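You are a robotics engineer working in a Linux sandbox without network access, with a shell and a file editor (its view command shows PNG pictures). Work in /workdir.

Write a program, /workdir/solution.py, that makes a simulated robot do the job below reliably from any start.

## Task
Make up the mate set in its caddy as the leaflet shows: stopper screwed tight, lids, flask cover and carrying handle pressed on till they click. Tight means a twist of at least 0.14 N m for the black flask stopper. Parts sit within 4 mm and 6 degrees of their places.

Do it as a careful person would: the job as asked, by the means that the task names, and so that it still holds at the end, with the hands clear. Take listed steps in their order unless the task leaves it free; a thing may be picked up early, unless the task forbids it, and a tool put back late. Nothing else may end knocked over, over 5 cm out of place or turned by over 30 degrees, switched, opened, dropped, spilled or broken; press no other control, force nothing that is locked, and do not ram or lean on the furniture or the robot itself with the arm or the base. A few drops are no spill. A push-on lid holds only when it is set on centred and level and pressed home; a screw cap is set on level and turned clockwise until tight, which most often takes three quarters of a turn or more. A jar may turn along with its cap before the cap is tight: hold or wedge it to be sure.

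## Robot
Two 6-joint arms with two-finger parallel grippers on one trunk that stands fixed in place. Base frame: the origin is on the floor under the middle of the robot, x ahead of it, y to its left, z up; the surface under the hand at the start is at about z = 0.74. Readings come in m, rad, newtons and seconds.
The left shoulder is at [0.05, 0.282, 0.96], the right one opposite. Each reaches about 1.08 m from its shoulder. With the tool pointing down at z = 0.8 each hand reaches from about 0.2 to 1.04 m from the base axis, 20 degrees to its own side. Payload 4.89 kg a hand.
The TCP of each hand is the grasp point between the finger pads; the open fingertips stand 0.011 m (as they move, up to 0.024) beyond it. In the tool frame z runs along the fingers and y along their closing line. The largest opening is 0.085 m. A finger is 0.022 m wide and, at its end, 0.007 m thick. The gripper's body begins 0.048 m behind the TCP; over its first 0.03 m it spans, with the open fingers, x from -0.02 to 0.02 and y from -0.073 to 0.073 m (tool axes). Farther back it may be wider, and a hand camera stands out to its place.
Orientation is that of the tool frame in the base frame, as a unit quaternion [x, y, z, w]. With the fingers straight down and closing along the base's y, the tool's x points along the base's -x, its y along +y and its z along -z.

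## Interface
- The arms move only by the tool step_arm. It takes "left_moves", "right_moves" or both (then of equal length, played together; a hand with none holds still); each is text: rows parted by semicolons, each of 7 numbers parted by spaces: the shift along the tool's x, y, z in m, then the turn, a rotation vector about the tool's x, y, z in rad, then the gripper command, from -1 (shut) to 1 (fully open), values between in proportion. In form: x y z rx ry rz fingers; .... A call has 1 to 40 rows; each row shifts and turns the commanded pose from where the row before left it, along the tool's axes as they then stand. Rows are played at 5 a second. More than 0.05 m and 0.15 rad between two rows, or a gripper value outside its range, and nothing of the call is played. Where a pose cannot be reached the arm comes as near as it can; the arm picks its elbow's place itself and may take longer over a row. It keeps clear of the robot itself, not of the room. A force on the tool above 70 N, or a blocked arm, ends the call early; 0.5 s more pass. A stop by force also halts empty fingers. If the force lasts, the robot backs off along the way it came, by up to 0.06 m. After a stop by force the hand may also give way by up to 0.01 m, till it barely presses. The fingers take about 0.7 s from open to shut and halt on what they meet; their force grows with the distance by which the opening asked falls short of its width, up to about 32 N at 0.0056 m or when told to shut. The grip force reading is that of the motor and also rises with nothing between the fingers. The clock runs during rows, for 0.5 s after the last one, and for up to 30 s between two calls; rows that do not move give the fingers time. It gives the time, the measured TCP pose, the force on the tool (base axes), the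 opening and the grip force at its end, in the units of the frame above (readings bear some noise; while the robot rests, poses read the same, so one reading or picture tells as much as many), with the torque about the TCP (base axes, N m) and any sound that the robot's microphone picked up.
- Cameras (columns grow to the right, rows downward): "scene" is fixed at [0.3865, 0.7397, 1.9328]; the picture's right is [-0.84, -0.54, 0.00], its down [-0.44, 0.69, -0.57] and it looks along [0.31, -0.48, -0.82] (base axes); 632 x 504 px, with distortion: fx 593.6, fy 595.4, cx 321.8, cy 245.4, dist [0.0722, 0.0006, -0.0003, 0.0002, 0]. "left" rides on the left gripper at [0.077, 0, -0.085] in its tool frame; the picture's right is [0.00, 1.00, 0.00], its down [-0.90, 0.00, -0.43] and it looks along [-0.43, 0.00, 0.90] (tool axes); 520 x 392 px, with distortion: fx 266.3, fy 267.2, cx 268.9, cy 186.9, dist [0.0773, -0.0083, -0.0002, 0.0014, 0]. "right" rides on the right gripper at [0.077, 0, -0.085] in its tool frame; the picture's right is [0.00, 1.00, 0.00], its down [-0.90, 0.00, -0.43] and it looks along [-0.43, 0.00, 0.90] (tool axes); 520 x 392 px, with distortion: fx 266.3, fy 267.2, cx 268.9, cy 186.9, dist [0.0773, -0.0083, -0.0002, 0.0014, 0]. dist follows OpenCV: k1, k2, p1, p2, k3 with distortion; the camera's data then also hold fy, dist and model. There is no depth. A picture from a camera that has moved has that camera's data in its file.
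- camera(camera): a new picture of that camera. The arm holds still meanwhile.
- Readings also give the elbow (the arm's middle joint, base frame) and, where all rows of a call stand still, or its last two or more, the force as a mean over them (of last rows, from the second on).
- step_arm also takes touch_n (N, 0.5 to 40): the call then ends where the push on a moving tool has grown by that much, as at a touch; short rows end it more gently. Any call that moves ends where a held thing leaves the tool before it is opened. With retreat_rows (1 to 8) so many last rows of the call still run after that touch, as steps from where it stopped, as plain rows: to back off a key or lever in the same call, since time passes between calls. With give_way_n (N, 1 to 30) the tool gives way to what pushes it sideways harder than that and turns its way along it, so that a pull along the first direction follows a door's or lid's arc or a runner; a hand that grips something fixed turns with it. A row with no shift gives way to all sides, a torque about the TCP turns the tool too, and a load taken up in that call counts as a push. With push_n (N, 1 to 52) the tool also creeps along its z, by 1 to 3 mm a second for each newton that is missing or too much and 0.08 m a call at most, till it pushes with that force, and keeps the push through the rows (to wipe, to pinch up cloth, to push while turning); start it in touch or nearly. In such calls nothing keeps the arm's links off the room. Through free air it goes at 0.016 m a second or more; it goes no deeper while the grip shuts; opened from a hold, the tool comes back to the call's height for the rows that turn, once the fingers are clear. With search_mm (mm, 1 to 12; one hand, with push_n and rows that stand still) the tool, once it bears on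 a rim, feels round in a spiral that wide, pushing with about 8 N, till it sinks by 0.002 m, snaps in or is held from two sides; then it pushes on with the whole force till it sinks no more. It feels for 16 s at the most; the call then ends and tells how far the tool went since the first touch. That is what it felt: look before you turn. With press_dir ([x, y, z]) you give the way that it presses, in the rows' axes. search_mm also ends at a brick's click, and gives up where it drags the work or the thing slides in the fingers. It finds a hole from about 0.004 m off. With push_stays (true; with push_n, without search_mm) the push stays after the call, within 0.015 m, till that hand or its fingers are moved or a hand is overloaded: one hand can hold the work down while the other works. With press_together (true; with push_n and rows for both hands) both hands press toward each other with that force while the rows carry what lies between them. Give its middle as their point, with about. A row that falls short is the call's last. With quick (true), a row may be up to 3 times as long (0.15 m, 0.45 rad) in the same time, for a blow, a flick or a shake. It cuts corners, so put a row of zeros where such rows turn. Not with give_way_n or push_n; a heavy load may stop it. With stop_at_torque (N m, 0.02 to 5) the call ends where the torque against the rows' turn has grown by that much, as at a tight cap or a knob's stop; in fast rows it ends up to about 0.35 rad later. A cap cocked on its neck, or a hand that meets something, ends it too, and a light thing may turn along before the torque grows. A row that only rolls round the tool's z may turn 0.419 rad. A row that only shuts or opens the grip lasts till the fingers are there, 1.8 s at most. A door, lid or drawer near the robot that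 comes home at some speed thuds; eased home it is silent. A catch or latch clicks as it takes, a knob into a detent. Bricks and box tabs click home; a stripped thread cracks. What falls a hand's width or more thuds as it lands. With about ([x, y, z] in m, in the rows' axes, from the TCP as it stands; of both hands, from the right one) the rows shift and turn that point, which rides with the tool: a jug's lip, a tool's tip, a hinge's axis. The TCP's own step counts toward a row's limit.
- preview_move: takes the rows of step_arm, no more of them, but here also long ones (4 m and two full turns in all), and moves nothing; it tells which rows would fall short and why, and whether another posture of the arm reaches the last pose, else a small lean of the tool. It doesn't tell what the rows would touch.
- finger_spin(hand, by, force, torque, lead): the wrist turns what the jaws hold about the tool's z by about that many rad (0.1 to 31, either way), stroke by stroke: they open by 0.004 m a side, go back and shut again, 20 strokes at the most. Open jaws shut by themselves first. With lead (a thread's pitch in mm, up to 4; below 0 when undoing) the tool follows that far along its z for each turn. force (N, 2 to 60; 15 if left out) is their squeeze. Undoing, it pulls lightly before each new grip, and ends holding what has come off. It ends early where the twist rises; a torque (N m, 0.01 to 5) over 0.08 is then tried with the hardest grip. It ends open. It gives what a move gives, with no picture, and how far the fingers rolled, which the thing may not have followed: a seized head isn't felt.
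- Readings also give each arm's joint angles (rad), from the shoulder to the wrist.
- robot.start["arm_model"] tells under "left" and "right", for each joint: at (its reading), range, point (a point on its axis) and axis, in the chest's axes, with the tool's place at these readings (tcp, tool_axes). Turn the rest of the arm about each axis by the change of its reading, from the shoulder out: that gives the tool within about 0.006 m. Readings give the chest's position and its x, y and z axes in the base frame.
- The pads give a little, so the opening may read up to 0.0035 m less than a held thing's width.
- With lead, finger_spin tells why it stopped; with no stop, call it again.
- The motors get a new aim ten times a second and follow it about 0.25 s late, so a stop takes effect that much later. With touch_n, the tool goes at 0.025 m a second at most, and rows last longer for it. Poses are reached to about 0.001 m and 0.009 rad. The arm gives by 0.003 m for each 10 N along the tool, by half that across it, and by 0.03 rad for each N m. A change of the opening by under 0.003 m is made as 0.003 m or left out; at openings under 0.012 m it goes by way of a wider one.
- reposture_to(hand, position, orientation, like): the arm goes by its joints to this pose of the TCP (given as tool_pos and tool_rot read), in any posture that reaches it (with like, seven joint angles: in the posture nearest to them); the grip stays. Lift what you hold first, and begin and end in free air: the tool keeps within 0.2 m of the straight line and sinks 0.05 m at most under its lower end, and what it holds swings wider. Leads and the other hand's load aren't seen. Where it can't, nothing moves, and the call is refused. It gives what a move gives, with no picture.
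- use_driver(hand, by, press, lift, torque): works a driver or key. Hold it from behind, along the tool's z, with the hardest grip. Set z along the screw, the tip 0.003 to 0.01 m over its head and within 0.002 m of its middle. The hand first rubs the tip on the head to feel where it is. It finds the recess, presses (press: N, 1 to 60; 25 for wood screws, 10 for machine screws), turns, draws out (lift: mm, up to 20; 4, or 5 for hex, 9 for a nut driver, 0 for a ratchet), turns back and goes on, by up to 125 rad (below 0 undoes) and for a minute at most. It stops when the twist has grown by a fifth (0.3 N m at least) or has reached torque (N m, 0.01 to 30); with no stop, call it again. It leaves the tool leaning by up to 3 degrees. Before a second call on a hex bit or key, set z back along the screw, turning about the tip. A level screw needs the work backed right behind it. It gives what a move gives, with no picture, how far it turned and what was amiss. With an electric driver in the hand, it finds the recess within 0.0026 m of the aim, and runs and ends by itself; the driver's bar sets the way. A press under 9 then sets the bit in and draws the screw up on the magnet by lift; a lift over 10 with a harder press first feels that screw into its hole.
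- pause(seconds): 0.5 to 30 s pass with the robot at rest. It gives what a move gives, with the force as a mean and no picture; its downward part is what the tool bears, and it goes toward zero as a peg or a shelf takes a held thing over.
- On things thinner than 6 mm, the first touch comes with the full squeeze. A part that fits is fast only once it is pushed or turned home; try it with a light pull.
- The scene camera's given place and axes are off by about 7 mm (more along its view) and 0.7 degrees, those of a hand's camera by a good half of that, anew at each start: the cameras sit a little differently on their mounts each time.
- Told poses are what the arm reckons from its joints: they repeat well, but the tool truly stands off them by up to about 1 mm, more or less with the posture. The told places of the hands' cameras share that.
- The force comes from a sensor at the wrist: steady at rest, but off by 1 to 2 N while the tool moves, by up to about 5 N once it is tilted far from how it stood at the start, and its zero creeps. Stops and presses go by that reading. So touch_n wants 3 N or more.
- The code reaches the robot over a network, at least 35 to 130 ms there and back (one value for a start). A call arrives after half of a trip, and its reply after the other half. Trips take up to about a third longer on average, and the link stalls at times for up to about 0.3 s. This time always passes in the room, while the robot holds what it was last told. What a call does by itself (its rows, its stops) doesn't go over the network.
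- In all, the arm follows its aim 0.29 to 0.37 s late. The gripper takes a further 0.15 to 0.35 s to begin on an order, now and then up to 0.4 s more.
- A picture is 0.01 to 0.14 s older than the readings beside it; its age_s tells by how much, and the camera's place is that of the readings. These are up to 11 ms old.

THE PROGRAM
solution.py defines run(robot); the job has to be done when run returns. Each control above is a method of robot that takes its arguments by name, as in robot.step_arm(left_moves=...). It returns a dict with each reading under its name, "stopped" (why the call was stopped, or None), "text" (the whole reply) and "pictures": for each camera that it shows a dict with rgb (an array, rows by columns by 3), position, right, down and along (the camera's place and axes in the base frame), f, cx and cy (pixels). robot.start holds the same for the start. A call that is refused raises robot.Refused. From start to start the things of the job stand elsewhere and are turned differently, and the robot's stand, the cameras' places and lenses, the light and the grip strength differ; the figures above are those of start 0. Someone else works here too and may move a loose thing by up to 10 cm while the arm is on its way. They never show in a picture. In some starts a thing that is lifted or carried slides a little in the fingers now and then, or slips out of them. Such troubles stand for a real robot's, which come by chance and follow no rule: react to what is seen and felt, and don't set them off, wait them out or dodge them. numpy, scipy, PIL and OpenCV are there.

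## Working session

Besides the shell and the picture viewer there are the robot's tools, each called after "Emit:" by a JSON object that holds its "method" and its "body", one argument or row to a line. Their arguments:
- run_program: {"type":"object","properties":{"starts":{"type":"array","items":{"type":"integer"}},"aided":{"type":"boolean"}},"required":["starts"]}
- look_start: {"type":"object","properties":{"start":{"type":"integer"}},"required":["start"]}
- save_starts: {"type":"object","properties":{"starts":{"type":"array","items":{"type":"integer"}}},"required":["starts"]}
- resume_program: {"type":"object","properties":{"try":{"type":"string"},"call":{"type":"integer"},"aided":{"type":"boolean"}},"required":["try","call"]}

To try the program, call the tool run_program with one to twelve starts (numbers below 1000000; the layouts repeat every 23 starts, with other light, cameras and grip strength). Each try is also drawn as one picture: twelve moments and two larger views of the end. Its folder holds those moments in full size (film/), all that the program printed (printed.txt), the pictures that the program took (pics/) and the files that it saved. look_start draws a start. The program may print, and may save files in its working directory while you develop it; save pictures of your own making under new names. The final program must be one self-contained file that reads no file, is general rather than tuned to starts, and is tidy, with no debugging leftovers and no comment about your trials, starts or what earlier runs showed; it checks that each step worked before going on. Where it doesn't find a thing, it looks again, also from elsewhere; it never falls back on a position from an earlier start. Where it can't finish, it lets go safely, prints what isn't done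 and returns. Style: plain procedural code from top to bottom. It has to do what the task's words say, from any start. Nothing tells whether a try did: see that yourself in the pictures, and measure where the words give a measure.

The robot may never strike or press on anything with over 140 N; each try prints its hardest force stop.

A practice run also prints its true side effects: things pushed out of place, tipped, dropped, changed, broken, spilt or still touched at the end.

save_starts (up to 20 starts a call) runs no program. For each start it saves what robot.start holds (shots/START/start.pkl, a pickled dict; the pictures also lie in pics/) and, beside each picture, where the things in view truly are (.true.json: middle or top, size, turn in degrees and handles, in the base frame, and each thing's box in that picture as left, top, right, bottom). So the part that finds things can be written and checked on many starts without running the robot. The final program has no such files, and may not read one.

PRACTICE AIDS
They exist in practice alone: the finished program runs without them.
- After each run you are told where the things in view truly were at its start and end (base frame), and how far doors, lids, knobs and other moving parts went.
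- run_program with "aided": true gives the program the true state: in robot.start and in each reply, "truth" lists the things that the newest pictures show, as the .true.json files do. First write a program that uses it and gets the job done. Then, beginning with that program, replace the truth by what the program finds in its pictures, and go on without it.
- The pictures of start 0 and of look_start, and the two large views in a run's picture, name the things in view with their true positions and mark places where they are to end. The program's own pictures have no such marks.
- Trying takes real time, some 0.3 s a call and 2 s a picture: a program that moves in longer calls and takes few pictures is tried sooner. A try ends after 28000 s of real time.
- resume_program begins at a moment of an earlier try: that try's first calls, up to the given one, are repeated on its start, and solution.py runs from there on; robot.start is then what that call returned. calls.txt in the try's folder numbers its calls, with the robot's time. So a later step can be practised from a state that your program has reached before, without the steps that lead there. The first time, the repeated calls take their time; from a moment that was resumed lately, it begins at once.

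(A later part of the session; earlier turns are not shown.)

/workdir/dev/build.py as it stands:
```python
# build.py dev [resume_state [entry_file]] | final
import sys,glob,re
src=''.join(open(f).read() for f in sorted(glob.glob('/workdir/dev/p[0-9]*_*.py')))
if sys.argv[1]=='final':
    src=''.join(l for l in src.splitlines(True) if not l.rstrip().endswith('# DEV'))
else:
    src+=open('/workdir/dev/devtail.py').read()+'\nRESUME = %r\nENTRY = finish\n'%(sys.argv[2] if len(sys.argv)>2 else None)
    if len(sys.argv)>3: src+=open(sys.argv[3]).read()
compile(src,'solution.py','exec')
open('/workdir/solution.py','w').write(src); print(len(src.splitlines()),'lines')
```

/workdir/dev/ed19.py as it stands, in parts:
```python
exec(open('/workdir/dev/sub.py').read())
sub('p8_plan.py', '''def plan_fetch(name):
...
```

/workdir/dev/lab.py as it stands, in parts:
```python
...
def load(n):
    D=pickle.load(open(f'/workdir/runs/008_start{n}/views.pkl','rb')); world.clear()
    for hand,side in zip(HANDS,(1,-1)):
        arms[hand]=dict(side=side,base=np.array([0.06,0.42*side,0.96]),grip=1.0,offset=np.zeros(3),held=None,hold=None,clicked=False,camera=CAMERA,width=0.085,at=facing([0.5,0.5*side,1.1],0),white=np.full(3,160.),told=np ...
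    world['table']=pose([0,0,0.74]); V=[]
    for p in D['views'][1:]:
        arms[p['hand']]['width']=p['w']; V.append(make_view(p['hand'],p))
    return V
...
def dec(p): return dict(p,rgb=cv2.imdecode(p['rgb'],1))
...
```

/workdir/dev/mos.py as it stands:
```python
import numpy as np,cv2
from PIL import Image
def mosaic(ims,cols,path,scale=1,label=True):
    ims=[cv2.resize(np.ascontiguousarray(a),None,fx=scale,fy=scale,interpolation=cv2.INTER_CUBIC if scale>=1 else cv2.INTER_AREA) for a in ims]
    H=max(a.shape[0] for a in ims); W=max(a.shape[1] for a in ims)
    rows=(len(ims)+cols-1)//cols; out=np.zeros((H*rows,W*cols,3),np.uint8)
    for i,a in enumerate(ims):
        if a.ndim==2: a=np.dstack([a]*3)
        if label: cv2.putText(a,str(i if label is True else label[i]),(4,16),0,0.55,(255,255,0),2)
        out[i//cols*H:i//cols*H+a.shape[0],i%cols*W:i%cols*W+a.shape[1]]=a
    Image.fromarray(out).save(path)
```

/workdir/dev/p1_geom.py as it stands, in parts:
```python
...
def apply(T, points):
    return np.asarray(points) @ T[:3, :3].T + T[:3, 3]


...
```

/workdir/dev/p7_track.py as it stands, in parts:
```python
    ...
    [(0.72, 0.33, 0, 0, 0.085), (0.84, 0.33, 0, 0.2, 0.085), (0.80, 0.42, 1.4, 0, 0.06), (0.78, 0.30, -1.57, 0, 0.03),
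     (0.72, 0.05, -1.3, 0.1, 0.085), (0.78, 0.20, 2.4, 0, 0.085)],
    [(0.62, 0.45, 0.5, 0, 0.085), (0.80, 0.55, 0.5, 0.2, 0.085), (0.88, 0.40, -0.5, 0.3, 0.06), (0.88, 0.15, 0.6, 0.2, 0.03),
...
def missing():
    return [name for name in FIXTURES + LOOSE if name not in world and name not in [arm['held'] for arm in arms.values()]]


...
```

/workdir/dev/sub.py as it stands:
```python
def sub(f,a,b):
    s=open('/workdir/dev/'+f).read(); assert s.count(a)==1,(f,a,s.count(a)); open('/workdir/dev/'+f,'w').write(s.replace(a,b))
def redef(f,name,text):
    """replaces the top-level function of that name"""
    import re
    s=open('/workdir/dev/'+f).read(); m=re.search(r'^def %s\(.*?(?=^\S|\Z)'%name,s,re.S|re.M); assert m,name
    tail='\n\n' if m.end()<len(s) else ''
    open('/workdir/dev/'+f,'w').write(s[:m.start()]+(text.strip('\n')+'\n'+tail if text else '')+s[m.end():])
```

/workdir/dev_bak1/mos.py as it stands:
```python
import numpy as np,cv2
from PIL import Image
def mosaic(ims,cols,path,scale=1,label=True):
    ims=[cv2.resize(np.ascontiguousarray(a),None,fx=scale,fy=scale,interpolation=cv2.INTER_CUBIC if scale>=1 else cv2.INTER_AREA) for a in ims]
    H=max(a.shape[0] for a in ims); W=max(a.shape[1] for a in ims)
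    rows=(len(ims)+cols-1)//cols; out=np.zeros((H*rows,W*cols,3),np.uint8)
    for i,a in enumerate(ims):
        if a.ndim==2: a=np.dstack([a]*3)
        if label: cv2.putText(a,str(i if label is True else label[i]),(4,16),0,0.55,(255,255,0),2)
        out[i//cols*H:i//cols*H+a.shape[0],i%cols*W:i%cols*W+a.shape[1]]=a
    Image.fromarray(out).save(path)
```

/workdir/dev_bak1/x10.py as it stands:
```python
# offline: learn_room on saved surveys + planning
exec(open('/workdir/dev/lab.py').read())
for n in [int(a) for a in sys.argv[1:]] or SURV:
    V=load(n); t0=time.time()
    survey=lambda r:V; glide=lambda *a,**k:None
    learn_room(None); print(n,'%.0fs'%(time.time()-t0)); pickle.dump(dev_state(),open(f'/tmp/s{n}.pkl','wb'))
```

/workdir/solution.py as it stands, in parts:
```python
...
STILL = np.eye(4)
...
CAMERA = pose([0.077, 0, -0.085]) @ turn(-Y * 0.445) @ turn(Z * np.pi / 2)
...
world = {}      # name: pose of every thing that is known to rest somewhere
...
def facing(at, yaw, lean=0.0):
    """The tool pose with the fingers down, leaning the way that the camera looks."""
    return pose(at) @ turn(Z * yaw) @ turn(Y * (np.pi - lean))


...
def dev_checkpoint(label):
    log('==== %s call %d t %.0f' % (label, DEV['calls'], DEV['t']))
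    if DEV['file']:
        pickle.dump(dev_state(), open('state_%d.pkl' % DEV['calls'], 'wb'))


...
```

```bash
cd /workdir; ls v | head -40
```

```text
a.png
b.png
sc0.png
sc1.png
sc2.png
sc3.png
```

```bash
cd /workdir/dev; export OMP_NUM_THREADS=1 OPENBLAS_NUM_THREADS=1; ls ../runs | head -12 | tr '\n' ' '; cat > x85.py <<'E'
exec(open('/workdir/dev/lab.py').read())
best=[]
for f in glob.glob('/workdir/runs/00[1-7]*/pics/*.json'):
    if f.endswith('true.json'): continue
    d=json.load(open(f)); p=np.array(d['position']); a=np.array(d['along'])
    if a[0]>0.6: best.append((p[0],f,p.round(2),a.round(2)))
for b in sorted(best,key=lambda b:-b[0])[:12]: print(b)
E
python x85.py
```

```text
003_start0 004_start4 005_start4 006_start16 007_start12 007_start15 007_start16 007_start18 008_start23 008_start24 008_start25 008_start27 (np.float64(1.0501), '/workdir/runs/005_start4/pics/005_left.json', array([1.1, 0.3, 1. ]), array([ 0.8,  0.3, -0.5]))
(np.float64(1.0398), '/workdir/runs/005_start4/pics/007_left.json', array([1. , 0.2, 1. ]), array([ 0.8,  0.2, -0.5]))
(np.float64(1.0296), '/workdir/runs/004_start4/pics/021_left.json', array([1. , 0.2, 1. ]), array([ 0.8,  0.2, -0.5]))
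(np.float64(1.0295), '/workdir/runs/004_start4/pics/005_left.json', array([1. , 0.2, 1. ]), array([ 0.9,  0.2, -0.3]))
(np.float64(1.029), '/workdir/runs/005_start4/pics/019_left.json', array([1. , 0.4, 0.9]), array([ 0.8,  0.1, -0.6]))
(np.float64(1.0196), '/workdir/runs/005_start4/pics/016_left.json', array([1. , 0.3, 0.9]), array([ 0.8,  0.1, -0.6]))
(np.float64(1.0192), '/workdir/runs/005_start4/pics/009_left.json', array([1. , 0.1, 1. ]), array([ 0.9,  0.2, -0.5]))
(np.float64(1.0188), '/workdir/runs/004_start4/pics/019_left.json', array([1. , 0.1, 1. ]), array([ 0.8,  0.1, -0.6]))
(np.float64(1.0102), '/workdir/runs/004_start4/pics/007_left.json', array([1. , 0.1, 1. ]), array([ 0.9,  0.1, -0.4]))
(np.float64(1.0097), '/workdir/runs/005_start4/pics/014_left.json', array([1. , 0.2, 0.9]), array([ 0.8,  0. , -0.6]))
(np.float64(0.9996), '/workdir/runs/005_start4/pics/012_left.json', array([1. , 0.1, 1. ]), array([ 0.8,  0.1, -0.5]))
(np.float64(0.9796), '/workdir/runs/004_start4/pics/016_left.json', array([1. , 0.1, 1. ]), array([ 0.9, -0. , -0.5]))
```

```bash
cd /workdir; python -c "
import cv2,numpy as np
ims=[cv2.imread('runs/%s.png'%f) for f in ('005_start4/pics/009_left','005_start4/pics/007_left','005_start4/pics/012_left','005_start4/pics/014_left')]
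ims=[cv2.resize(i,None,fx=1.3,fy=1.3,interpolation=cv2.INTER_CUBIC) for i in ims]
cv2.imwrite('v/a.png',np.vstack([np.hstack(ims[:2]),np.hstack(ims[2:])]))"
```

```text
(no output)
```

View /workdir/v/a.png

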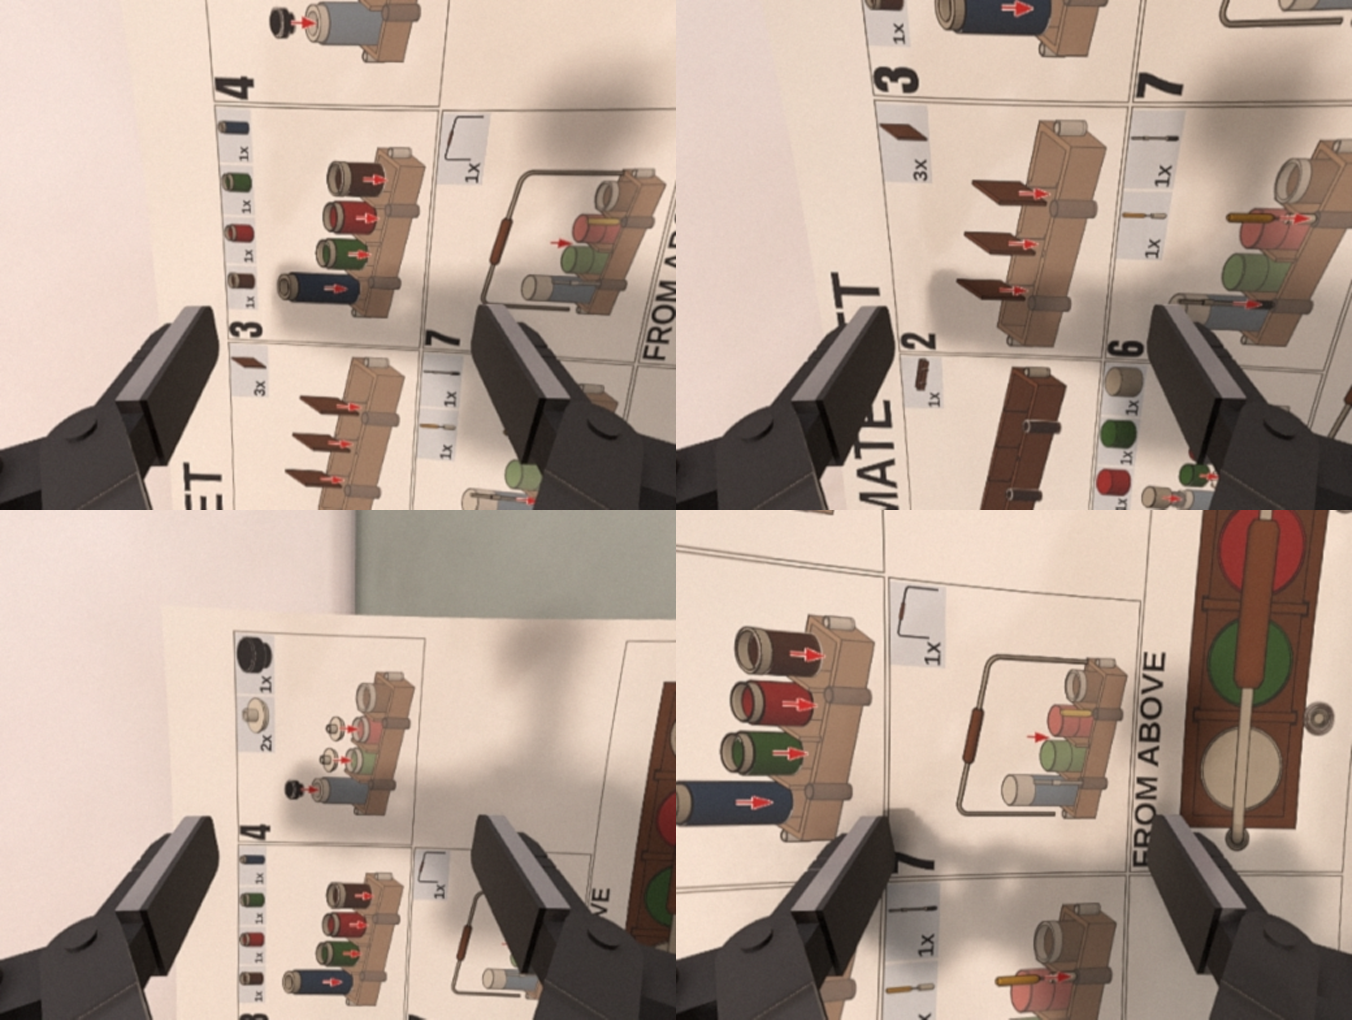

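```bash
cd /workdir/dev; export OMP_NUM_THREADS=1 OPENBLAS_NUM_THREADS=1; cat > x86.py <<'E'
exec(open('/workdir/dev/lab.py').read())
ims=[]
for n in range(115,138):
    d=glob.glob(f'/workdir/runs/0[23][0-9]_start{n}/')[0]; f=min(glob.glob(d+'state_*.pkl'),key=lambda f:int(f.split('_')[-1][:-4]))
    L=pickle.load(open(f,'rb'))['world']['leaflet']
    fp=open(d+'tape.pkl','rb'); e=pickle.load(fp); p=dec(e[3]['pictures']['scene'])
    ys,zs=np.meshgrid(np.linspace(0.21,-0.21,270),np.linspace(0.3,0.0,190))
    P=apply(L,np.stack([0*ys,ys,zs],-1).reshape(-1,3))-np.array(p['position'])
    C=P@np.array([p['right'],p['down'],p['along']]).T
    uv=cv2.projectPoints(C,np.zeros(3),np.zeros(3),np.array([[p['f'],0,p['cx']],[0,p.get('fy',p['f']),p['cy']],[0,0,1.]]),np.array(p.get('dist',[0]*5),float))[0].reshape(190,270,2).astype(np.float32)
    ims.append(cv2.remap(p['rgb'],uv[...,0],uv[...,1],cv2.INTER_CUBIC)[...,::-1])
ims.append(ims[0]*0)
cv2.imwrite('/workdir/v/a.png',np.vstack([np.hstack(ims[k:k+6]) for k in range(0,24,6)]))
E
python x86.py
```

```text
(no output)
```

View /workdir/v/a.png

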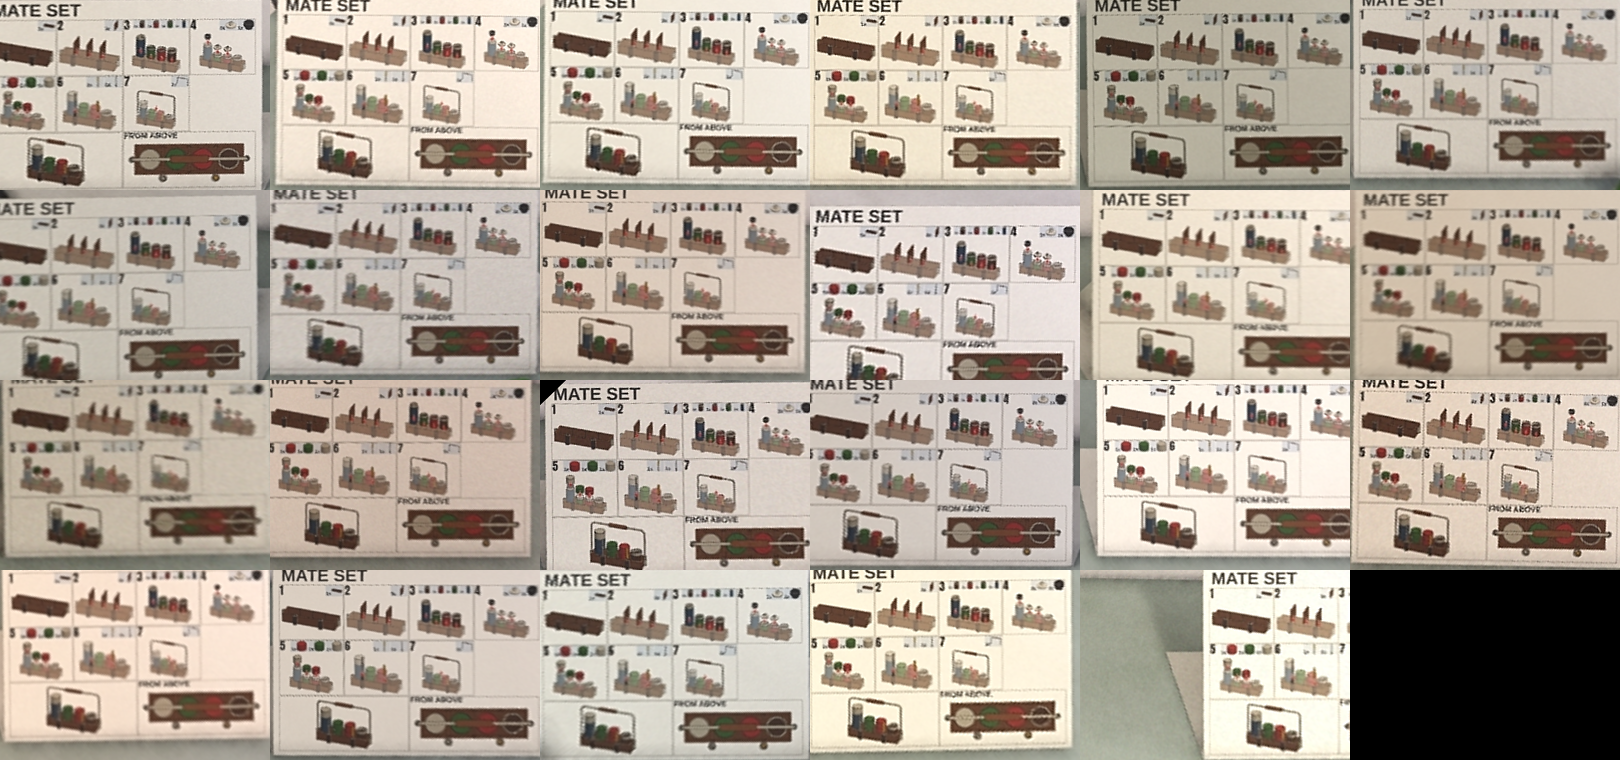

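```bash
cd /workdir; for n in $(seq 115 137) 149; do f=$(ls -d runs/0[23][0-9]_start$n | head -1); echo -n "$n "; grep -m1 -E "^  leaflet|^leaflet" $f/log.txt; done; grep -h -m1 "^  leaflet" runs/*start{45,91,114}/log.txt; cat dev/x10.py
```

```text
115   leaflet [1190.3   17.1  859.4] y1 T30 n0 e0 w50 c50 
116   leaflet [1186.6   10.5  859.5] y6 T30 n57 e72 w65 c77 
117   leaflet [1190.6  158.9  859.4] y10 T30 n31 e89 w71 c66 
118   leaflet [1178.2  -50.   859.5] y-6 T30 n38 e36 w30 c74 
119   leaflet [1141.4  227.5  859.5] y-3 T30 n0 e0 w50 c50 
120   leaflet [1168.6  179.2  859.4] y-5 T30 n0 e0 w50 c50 
121   leaflet [1190.1  -23.2  859.4] y5 T30 n39 e48 w47 c74 
122   leaflet [1192.2  166.4  859.4] y-5 T30 n0 e0 w50 c50 
123   leaflet [1175.4   47.6  859.4] y9 T30 n73 e84 w76 c76 
124   leaflet [1168.3   -9.3  859.4] y-1 T30 n39 e89 w75 c78 
125   leaflet [1182.7  -31.7  859.4] y1 T30 n37 e44 w29 c78 
126   leaflet [1173.8  151.8  859.4] y3 T30 n0 e0 w50 c50 
127   leaflet [1175.4  156.3  859.5] y-1 T30 n0 e0 w50 c50 
128   leaflet [1160.   248.9  859.4] y2 T30 n106 e72 w61 c77 
129   leaflet [1168.8  108.4  859.4] y-16 T30 n0 e0 w50 c50 
130   leaflet [1186.8  -22.   859.4] y11 T30 n44 e79 w40 c70 
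131   leaflet [1152.5   42.2  859.4] y-2 T30 n101 e53 w15 c68 
132   leaflet [1177.4    9.6  859.4] y4 T30 n0 e0 w50 c50 
133   leaflet [1165.9   97.6  859.4] y-4 T30 n125 e64 w59 c73 
134   leaflet [1182.4  -79.1  859.4] y-12 T30 n0 e0 w50 c50 
135   leaflet [1150.2  117.2  859.4] y-6 T30 n38 e66 w10 c68 
136   leaflet [1169.3  159.8  859.5] y-9 T30 n39 e27 w13 c71 
137   leaflet [1170.8  389.6  859.5] y1 T30 n59 e42 w28 c54 
149   leaflet [1169.3  149.6  859.6] y2 T30 n34 e18 w15 c68 
  leaflet [1175.4  199.2  859.4] y2 T30 n0 e0 w50 c50
  leaflet [1172.8  172.1  859.4] y1 T30 n0 e0 w50 c50 
# offline: learn_room on saved surveys (numbers = run 008, names = tapes); prints what differs from the truth
exec(open('/workdir/dev/lab.py').read())
def load_any(a):
    if '_' not in a: return int(a),[load(int(a)),[]]
    load(23); tp=tape(a); V=[]
    for k,(_,nm,kw,r,S) in tp.items():
        if nm=='camera':
            if 'unseen' not in S['world']: break
            h=kw['camera']; arms[h]['width']=S['arms'][h]['width']; V.append(make_view(h,dec(r['pictures'][h])))
    return int(a.split('start')[1]),[V[:12],V[12:]]
def faults(n):
    out=[]
    for name in FIXTURES+LOOSE:
        if name not in world: out.append(name+' MISSING'); continue
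        T=world[name]; c=apply(T,MODELS[name]['centre']); tr=[x for x in truth(n) if SHORT.get(x['name'])==name.rstrip(' 123')]
        pass
        if not tr or name=='caddy': continue
        x=min(tr,key=lambda x:np.linalg.norm(x['centre']-c)); d=(c-x['centre'])*1000; t=np.degrees(angle(T[:3,2],Z))
        if np.linalg.norm(d)>4 or abs(t-x['tilt'])>10: out.append('%s %s T%.0f/%d'%(name,d.round(),t,x['tilt']))
    return out
ALL=[str(n) for n in SURV]+['011_start%d'%n for n in (13,16,18)]+['016_start%d'%n for n in (49,51,54,55,60,63)]+['018_start%d'%n for n in (70,71,75,79,80,84,88,89)]
if __name__=='__main__' and 'NOMAIN' not in globals():
  for a in sys.argv[1:] if sys.argv[1] not in 'AB' else ALL['AB'.index(sys.argv[1])::2]:
    n,V=load_any(a); t0=time.time()
    survey=lambda r,k:V[k]; glide=lambda *a,**k:None; dev_report=lambda v:None
    learn_room(None); print(a,'(%d) %.0fs'%(n%23,time.time()-t0),'table',world['table'][:2,3]*1000,'boards',(world['left board']+world['right board'])[:2,3]*500,'; '.join(faults(n)),flush=True); pickle.dump(dev_state(),open(f'/tmp/s{n}.pkl','wb'))grep: runs/*start91/log.txt: No such file or directory
```

```bash
cd /workdir/dev; cat p5_see.py
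```

```text
# ---------------------------------------------------------------- pictures

def make_view(hand, picture):
    """A picture with everything that is needed to draw the models into it."""
    u, _, v = np.linalg.svd(np.column_stack([picture['right'], picture['down'], picture['along']]))
    view = dict(hand=hand, focus=np.array([picture['f'], picture['fy']]), middle=np.array([picture['cx'], picture['cy']]),
                bend=picture['dist'], image=cv2.GaussianBlur(picture['rgb'].astype(np.float32), (0, 0), 0.6))
    view = taken_from(view, pose(picture['position'], u @ v) @ inverse(CAMERA))
    view['glare'] = view['image'][..., 0] > 244
    view['image'] *= 160 / table_colour(view)
    return view


def taken_from(view, tool):
    """The view with its hand and load at that tool pose, and with balls for its fingers and for the other arm."""
    arm, partner = arms[view['hand']], other(view['hand'])
    own = gripper_balls(arm['width'])
    own = own[own[:, 3] < 0.015]
    middles, radii = arm_balls(partner, arms[partner]['at'][None], arms[partner]['width'], None)
    ahead = apply(inverse(tool @ CAMERA), middles[0])
    theirs = np.c_[middles[0], radii * 0.9][(ahead[:, 2] > 0.08) & (ahead[:, 2] > 0.6 * np.abs(ahead[:, :2]).max(1))]
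    return dict(view, tool=tool, width=arm['width'], balls=np.vstack([np.c_[apply(tool, own[:, :3]), own[:, 3]], theirs]),
                loads={a['held']: (tool if a is arm else a['at']) @ a['hold'] for a in arms.values() if a['held']})


def table_colour(view):
    """The colour in which the table top shows; it is the white balance of the picture."""
    points = table_grid(0.012)
    points = points[(points[:, 0] < 1.02) & (np.abs(points[:, 1] - 0.08) < 0.42)] + Z * world['table'][2, 3]
    samples = value_at(view['image'], pixels(view, apply(inverse(camera_of(view)), points[in_sight(view, points, {})])))
    samples = samples[(np.abs(samples / (samples[:, 1:2] + 1) - [1, 1, 0.95]) < 0.11).all(1) & (samples[:, 1] > 60)]
    if len(samples) > 40:
        arms[view['hand']]['white'] = np.median(samples, axis=0)
    return arms[view['hand']]['white']


def table_grid(step):
    return np.stack(np.meshgrid(np.arange(0.61, 1.17, step), np.arange(-0.62, 0.8, step), 0), -1).reshape(-1, 3)


def camera_of(view):
    return view['tool'] @ arms[view['hand']]['camera']


def pixels(view, points):
    """Where points, given in the camera's axes, lie in the picture."""
    depth = np.maximum(points[..., 2], 0.01)
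    x, y = points[..., 0] / depth, points[..., 1] / depth
    r = np.minimum(x * x + y * y, 3)
    k1, k2, p1, p2 = view['bend'][:4]
    gain = 1 + r * (k1 + k2 * r) + 2 * (p1 * y + p2 * x)
    return np.stack([x * gain + p2 * r, y * gain + p1 * r], -1) * view['focus'] + view['middle']


def in_frame(view, spots):
    height, width = view['image'].shape[:2]
    return (spots[..., 0] > 4) & (spots[..., 1] > 4) & (spots[..., 0] < width - 5) & (spots[..., 1] < height - 20)


def in_sight(view, points, things):
    """Which points of the room the view shows, with the fingers and the things (name: pose) in the way."""
    camera = camera_of(view)
    eye, local = camera[:3, 3], apply(inverse(camera), points)
    seen = in_frame(view, pixels(view, local)) & (local[:, 2] > 0.03)
    which = np.flatnonzero(seen)
    if not len(which):
        return seen
    far = np.linalg.norm(points[which] - eye, axis=1, keepdims=True)
    rays = (points[which] - eye) / far

    def passes(middles, radii):
        ahead = rays @ (middles - eye).T
        along = np.minimum(np.maximum(ahead, 0), far)
        return along * (along - 2 * ahead) < radii ** 2 - dot(middles - eye, middles - eye)

    free = ~passes(view['balls'][:, :3], view['balls'][:, 3] + 0.0015).any(1)
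    solid = [(MODELS[name], T) for name, T in things.items() if 'kind' in MODELS[name]]
    close = passes(np.array([apply(T, m['centre']) for m, T in solid]).reshape(-1, 3), np.array([m['reach'] for m, _ in solid]))
    for k in np.flatnonzero(close.any(0)):
        near, back = np.flatnonzero(free & close[:, k]), inverse(solid[k][1])
        free[near] = ~hidden(solid[k][0], apply(back, points[which[near]]), apply(back, eye), -0.0003)
    seen[which] = free
    return seen


def edge_marks(view, m, T, things):
    """The visible edge points of a model: where they are in the room and the picture, and the edges' normals there."""
    camera = camera_of(view)
    points, ways, real = outline(m, apply(inverse(T), camera[:3, 3]))
    if things is not None:
        real &= in_sight(view, apply(T, points), things)
    points, ways = points[real], ways[real]
    local = apply(inverse(camera) @ T, points)
    spots = pixels(view, local)
    ahead = pixels(view, apply(inverse(camera) @ T, points + ways * 1e-4)) - spots
    length = np.linalg.norm(ahead, axis=1)
    keep = length * local[:, 2] / view['focus'][0] > 0.25e-4
    return apply(T, points[keep]), spots[keep], ahead[keep, ::-1] * [1, -1] / length[keep, None]


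def nearest_edges(view, spots, normals, span, wire=False):
    """How far along its normal each spot lies from an edge of the picture, and how clear that edge is (0 to 1).

    The outline of steel wire shows best in its hue.
    """
    if not len(spots):
        return np.zeros(0), np.zeros(0)
    image = np.dstack([view['image'], shades(view)[..., COLOURS.index('steel')] * np.float32(0.6)]) if wire else view['image']
    ticks = np.arange(-span - 1, span + 1.01, 0.5)
    across = spots[:, None] + normals[:, None] * ticks[:, None]
    profile = 0
    for shift in (-1.5, 0, 1.5):
        grid = (across + normals[:, None, ::-1] * [-shift, shift]).astype(np.float32)
        profile = profile + cv2.remap(image, grid, None, cv2.INTER_LINEAR, borderMode=cv2.BORDER_REPLICATE) / 3
    slope = np.linalg.norm(profile[:, 2:] - profile[:, :-2], axis=2)
    before, here, after = slope[:, :-2], slope[:, 1:-1], slope[:, 2:]
    merit = ((here >= after) & (here > before)) * np.sqrt(here) * np.exp(-0.5 * (ticks[2:-2] / span) ** 2)
    best = np.arange(len(spots)), merit.argmax(1)
    a, b, c = before[best], here[best], after[best]
    offsets = ticks[2:-2][best[1]] + np.clip(0.25 * (a - c) / np.minimum(a - 2 * b + c, -1e-6), -0.25, 0.25)
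    return offsets, (merit[best] > 0) * b * b / (b * b + 100)


def pads_model(width):
    """The edges of the finger pads, which stand at known places in every picture of a hand."""
    tip, half, edges = fingertip(width) / MM, width / 2 / MM, []
    for s in BOTH:
        edges += [line([x, s * (half + y), tip - 35], [x, s * (half + y), tip - 6], 3)
                  for x, y in ((11.2, 1.5), (11.2, 6.6), (-10.5, -0.1))]
        edges.append(line([11.2, s * (half + 2.3), tip - 38.5], [11.2, s * (half + 6), tip - 38.5], 1))
        edges.append(line([-5, s * half, tip - 1.4], [5, s * half, tip - 1.4], 2))
    return model(edges=edges)


def fit(views, priors, spans, mounts=(), pivot=None):
    """Moves things till their edges meet those of the pictures, and returns their poses.

    priors gives for each name a pose and by how much it may be off: three shifts and three turns, about its middle
    or in the axes of the pivot. The camera mounts of the hands in mounts are corrected along with them.
    """
    names = list(priors) + list(mounts)
    frames = {name: pose(apply(T, MODELS[name]['centre'])) if pivot is None else pivot for name, (T, _) in priors.items()}
    stiffness = np.concatenate([priors[name][1] for name in priors] + [MOUNT_PLAY] * len(mounts)) ** -2.0
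    state = np.concatenate([np.zeros(6)] * len(priors) + [difference(CAMERA, arms[hand]['camera']) for hand in mounts]).reshape(-1, 6)

    def poses():
        return {name: F @ nudge(state[k]) @ inverse(F) @ priors[name][0] for k, (name, F) in enumerate(frames.items())}

    for span in spans:
        rows, misses, weights, now = [], [], [], poses()
        for view in views:
            camera, calibrating = camera_of(view), view['hand'] in mounts
            marks = {name: edge_marks(view, MODELS[name], T, {**world, **view['loads'], **now}) for name, T in now.items()}
            if calibrating:
                marks['pads'] = edge_marks(view, pads_model(view['width']), view['tool'], None)
            for name, (points, spots, normals) in marks.items():
                offsets, clear = nearest_edges(view, spots, normals, span, name in WIRY)
                local = apply(inverse(camera), points)
                pull = np.c_[normals, -dot(normals, local[:, :2]) / local[:, 2]] * view['focus'][0] / local[:, 2:]
                row = np.zeros((len(points), len(names), 6))
                if name in frames:
                    own = pull @ camera[:3, :3].T @ frames[name][:3, :3]
                    row[:, names.index(name)] = np.c_[own, np.cross(apply(inverse(frames[name]), points) - state[names.index(name), :3], own)]
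                if calibrating:
                    row[:, names.index(view['hand'])] = -np.c_[pull, np.cross(local, pull)]
                rows.append(row.reshape(len(points), 6 * len(names)))
                misses.append(offsets)
                weights.append(clear)
        rows, misses, weights = np.vstack(rows), np.concatenate(misses), np.concatenate(weights)
        step = np.zeros(state.size)
        for width in (1, 0.6, 0.4, 0.3, 0.3):
            weighted = rows.T * weights / (1 + ((misses - rows @ step) / (span * width)) ** 2) ** 2
            step = np.linalg.solve(weighted @ rows + np.diag(stiffness), weighted @ misses - stiffness * state.ravel())
        state += step.reshape(-1, 6)
        for hand in mounts:
            arms[hand]['camera'] = CAMERA @ nudge(state[names.index(hand)])
    return poses()


PALETTE = [   # as in COLOURS: log brightness, log red / green and log blue / green against the table, and their play
    (-0.05, 0.0, 0.0, 0.25, 0.022, 0.025), (-0.05, 0.22, -0.29, 0.25, 0.05, 0.055), (-0.8, 0.44, -0.33, 0.38, 0.08, 0.14),
    (-0.85, -0.2, 0.29, 0.3, 0.1, 0.1), (-0.6, -0.26, -0.52, 0.4, 0.1, 0.17), (-0.5, 0.95, -0.08, 0.5, 0.2, 0.14),
    (-0.3, 0.29, -1.15, 0.2, 0.06, 0.35), (0.33, 0.05, 0.02, 0.15, 0.04, 0.04), (-1.0, 0.08, 0.0, 0.38, 0.05, 0.05),
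    (-0.25, 0.14, -0.12, 0.3, 0.06, 0.09), (-1.4, 0.3, -0.12, 0.3, 0.09, 0.07)]
MOUNT_PLAY = np.array([0.005, 0.005, 0.005, 0.012, 0.012, 0.012])
FLAT = np.array([0.02, 0.02, 0.0003, 0.001, 0.001, 0.2])
FREE = np.array([0.01, 0.01, 0.01, 0.3, 0.3, 0.3])


def value_at(chart, spots):
    spots = np.rint(spots).astype(int)
    return chart[np.clip(spots[..., 1], 0, chart.shape[0] - 1), np.clip(spots[..., 0], 0, chart.shape[1] - 1)]


def as_bytes(layers):
    return np.dstack([np.clip(layer * 255 + 0.5, 1, 255).astype(np.uint8) for layer in layers])


def shades(view):
    """For each pixel, how well it suits each of the colours (1 to 255; 0 on the fingers)."""
    if 'shades' not in view:
        r, g, b = np.moveaxis(np.log((view['image'] + 1) / 160), 2, 0)
        warmth = np.where(view['glare'], np.maximum(r - g, 0.8 * (g - b)), r - g)
        features = np.log(view['image'].mean(2) / 160 + 0.01), warmth, b - g
        odds = []
        for shade in PALETTE:
            off = sum(((value - mean) / play) ** 2 for value, mean, play in zip(features, shade[:3], shade[3:]))
            odds.append((1 + off / 4) ** -4 / float(np.sqrt(np.prod(shade[3:]))))
        share = dict(zip(COLOURS, odds / (sum(odds) + 0.002)))
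        share['steel'], share['white'] = share['steel'] + share['white'], share['white'] + share['steel'] / 3
        dark, brown, black = share['dark'], share['brown'], share['black']
        share.update(dark=dark + brown + black, brown=brown + dark, black=black + 0.7 * dark)
        view['shades'] = as_bytes(list(share.values()))
        local = apply(inverse(camera_of(view)), view['balls'][:, :3])
        sizes = view['balls'][:, 3] / np.maximum(local[:, 2], 0.01) * view['focus'][0]
        fingers = np.zeros(r.shape, np.uint8)
        for spot, size in zip(np.rint(pixels(view, local)).astype(int).tolist(), sizes):
            cv2.circle(fingers, spot, int(size * 1.1 + 4), 1, -1)
        view['shades'][fingers > 0] = 0
    return view['shades']


def ridges(view, blur):
    """For eight directions of the normal, how clear an edge there is near each pixel."""
    if ('ridges', blur) not in view:
        gx, gy = (cv2.Sobel(view['image'], cv2.CV_32F, *d) / 8 for d in ((1, 0), (0, 1)))
        xx, xy, yy = (np.einsum('ijk,ijk->ij', a, b) for a, b in ((gx, gx), (gx, gy), (gy, gy)))
        clear, normal = (xx + yy) / (xx + yy + 100), np.arctan2(2 * xy, xx - yy)
        layers = [cv2.GaussianBlur(clear * np.exp(4.3 * (np.cos(normal - float(a)) - 1)), (0, 0), blur) for a in circle(8)]
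        view['ridges', blur] = as_bytes([layer * blur / 1.2 for layer in layers])
    return view['ridges', blur]


def ridge_support(view, spots, normals, blur):
    layer = np.rint(np.arctan2(normals[:, 1], normals[:, 0]) * 8 / np.pi).astype(int) % 8
    chart = ridges(view, blur)
    x, y = (np.clip(np.rint(spots[..., k]).astype(int), 0, chart.shape[1 - k] - 1) for k in (0, 1))
    return chart[y, x, layer] / 255


def find_mount(hand, views):
    """Finds from the finger pads where the camera sits on the hand."""
    arms[hand]['camera'] = CAMERA
    ticks = np.arange(-14, 14.1, 1) * MM
    shifts = np.stack(np.meshgrid(ticks, ticks, ticks[::2]), -1).reshape(-1, 3)
    support = 0
    for view in views:
        points, _, normals = edge_marks(view, pads_model(view['width']), view['tool'], None)
        local = apply(inverse(camera_of(view)), points[::2])
        support = support + ridge_support(view, pixels(view, local - shifts[:, None]), normals[::2], 1.5).mean(1)
    arms[hand]['camera'] = CAMERA @ pose(shifts[support.argmax()])
    fit(views, {}, (3, 2, 2), [hand])
```

```bash
cd /workdir/dev; export OMP_NUM_THREADS=1 OPENBLAS_NUM_THREADS=1; cat > ed20.py <<'E'
exec(open('/workdir/dev/sub.py').read())
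sub('p7_track.py', "(0.78, 0.20, 2.4, 0, 0.085)],", "(0.78, 0.20, 2.4, 0, 0.085), (0.84, 0.16, -0.2, 0.65, 0.085)],")
E
python ed20.py; cat > e_surv.py <<'E'


def finish(robot):
    dev_checkpoint('caddy')
    print('leaflet', world.get('leaflet', STILL)[:3, 3] * 1000, missing())
E
python - <<'E'
exec(open('/workdir/dev/lab.py').read())
print(facing([0.84,0.22,1.09],-0.2,0.65)@CAMERA*100)
E
python build.py dev; cat e_surv.py >> ../solution.py
```

```text
[[ 19.9  44.9  87.1  73. ]
 [ 98.   -9.1 -17.7  24.2]
 [ -0.   88.9 -45.8 111.1]
 [  0.    0.    0.  100. ]]
2359 lines
```

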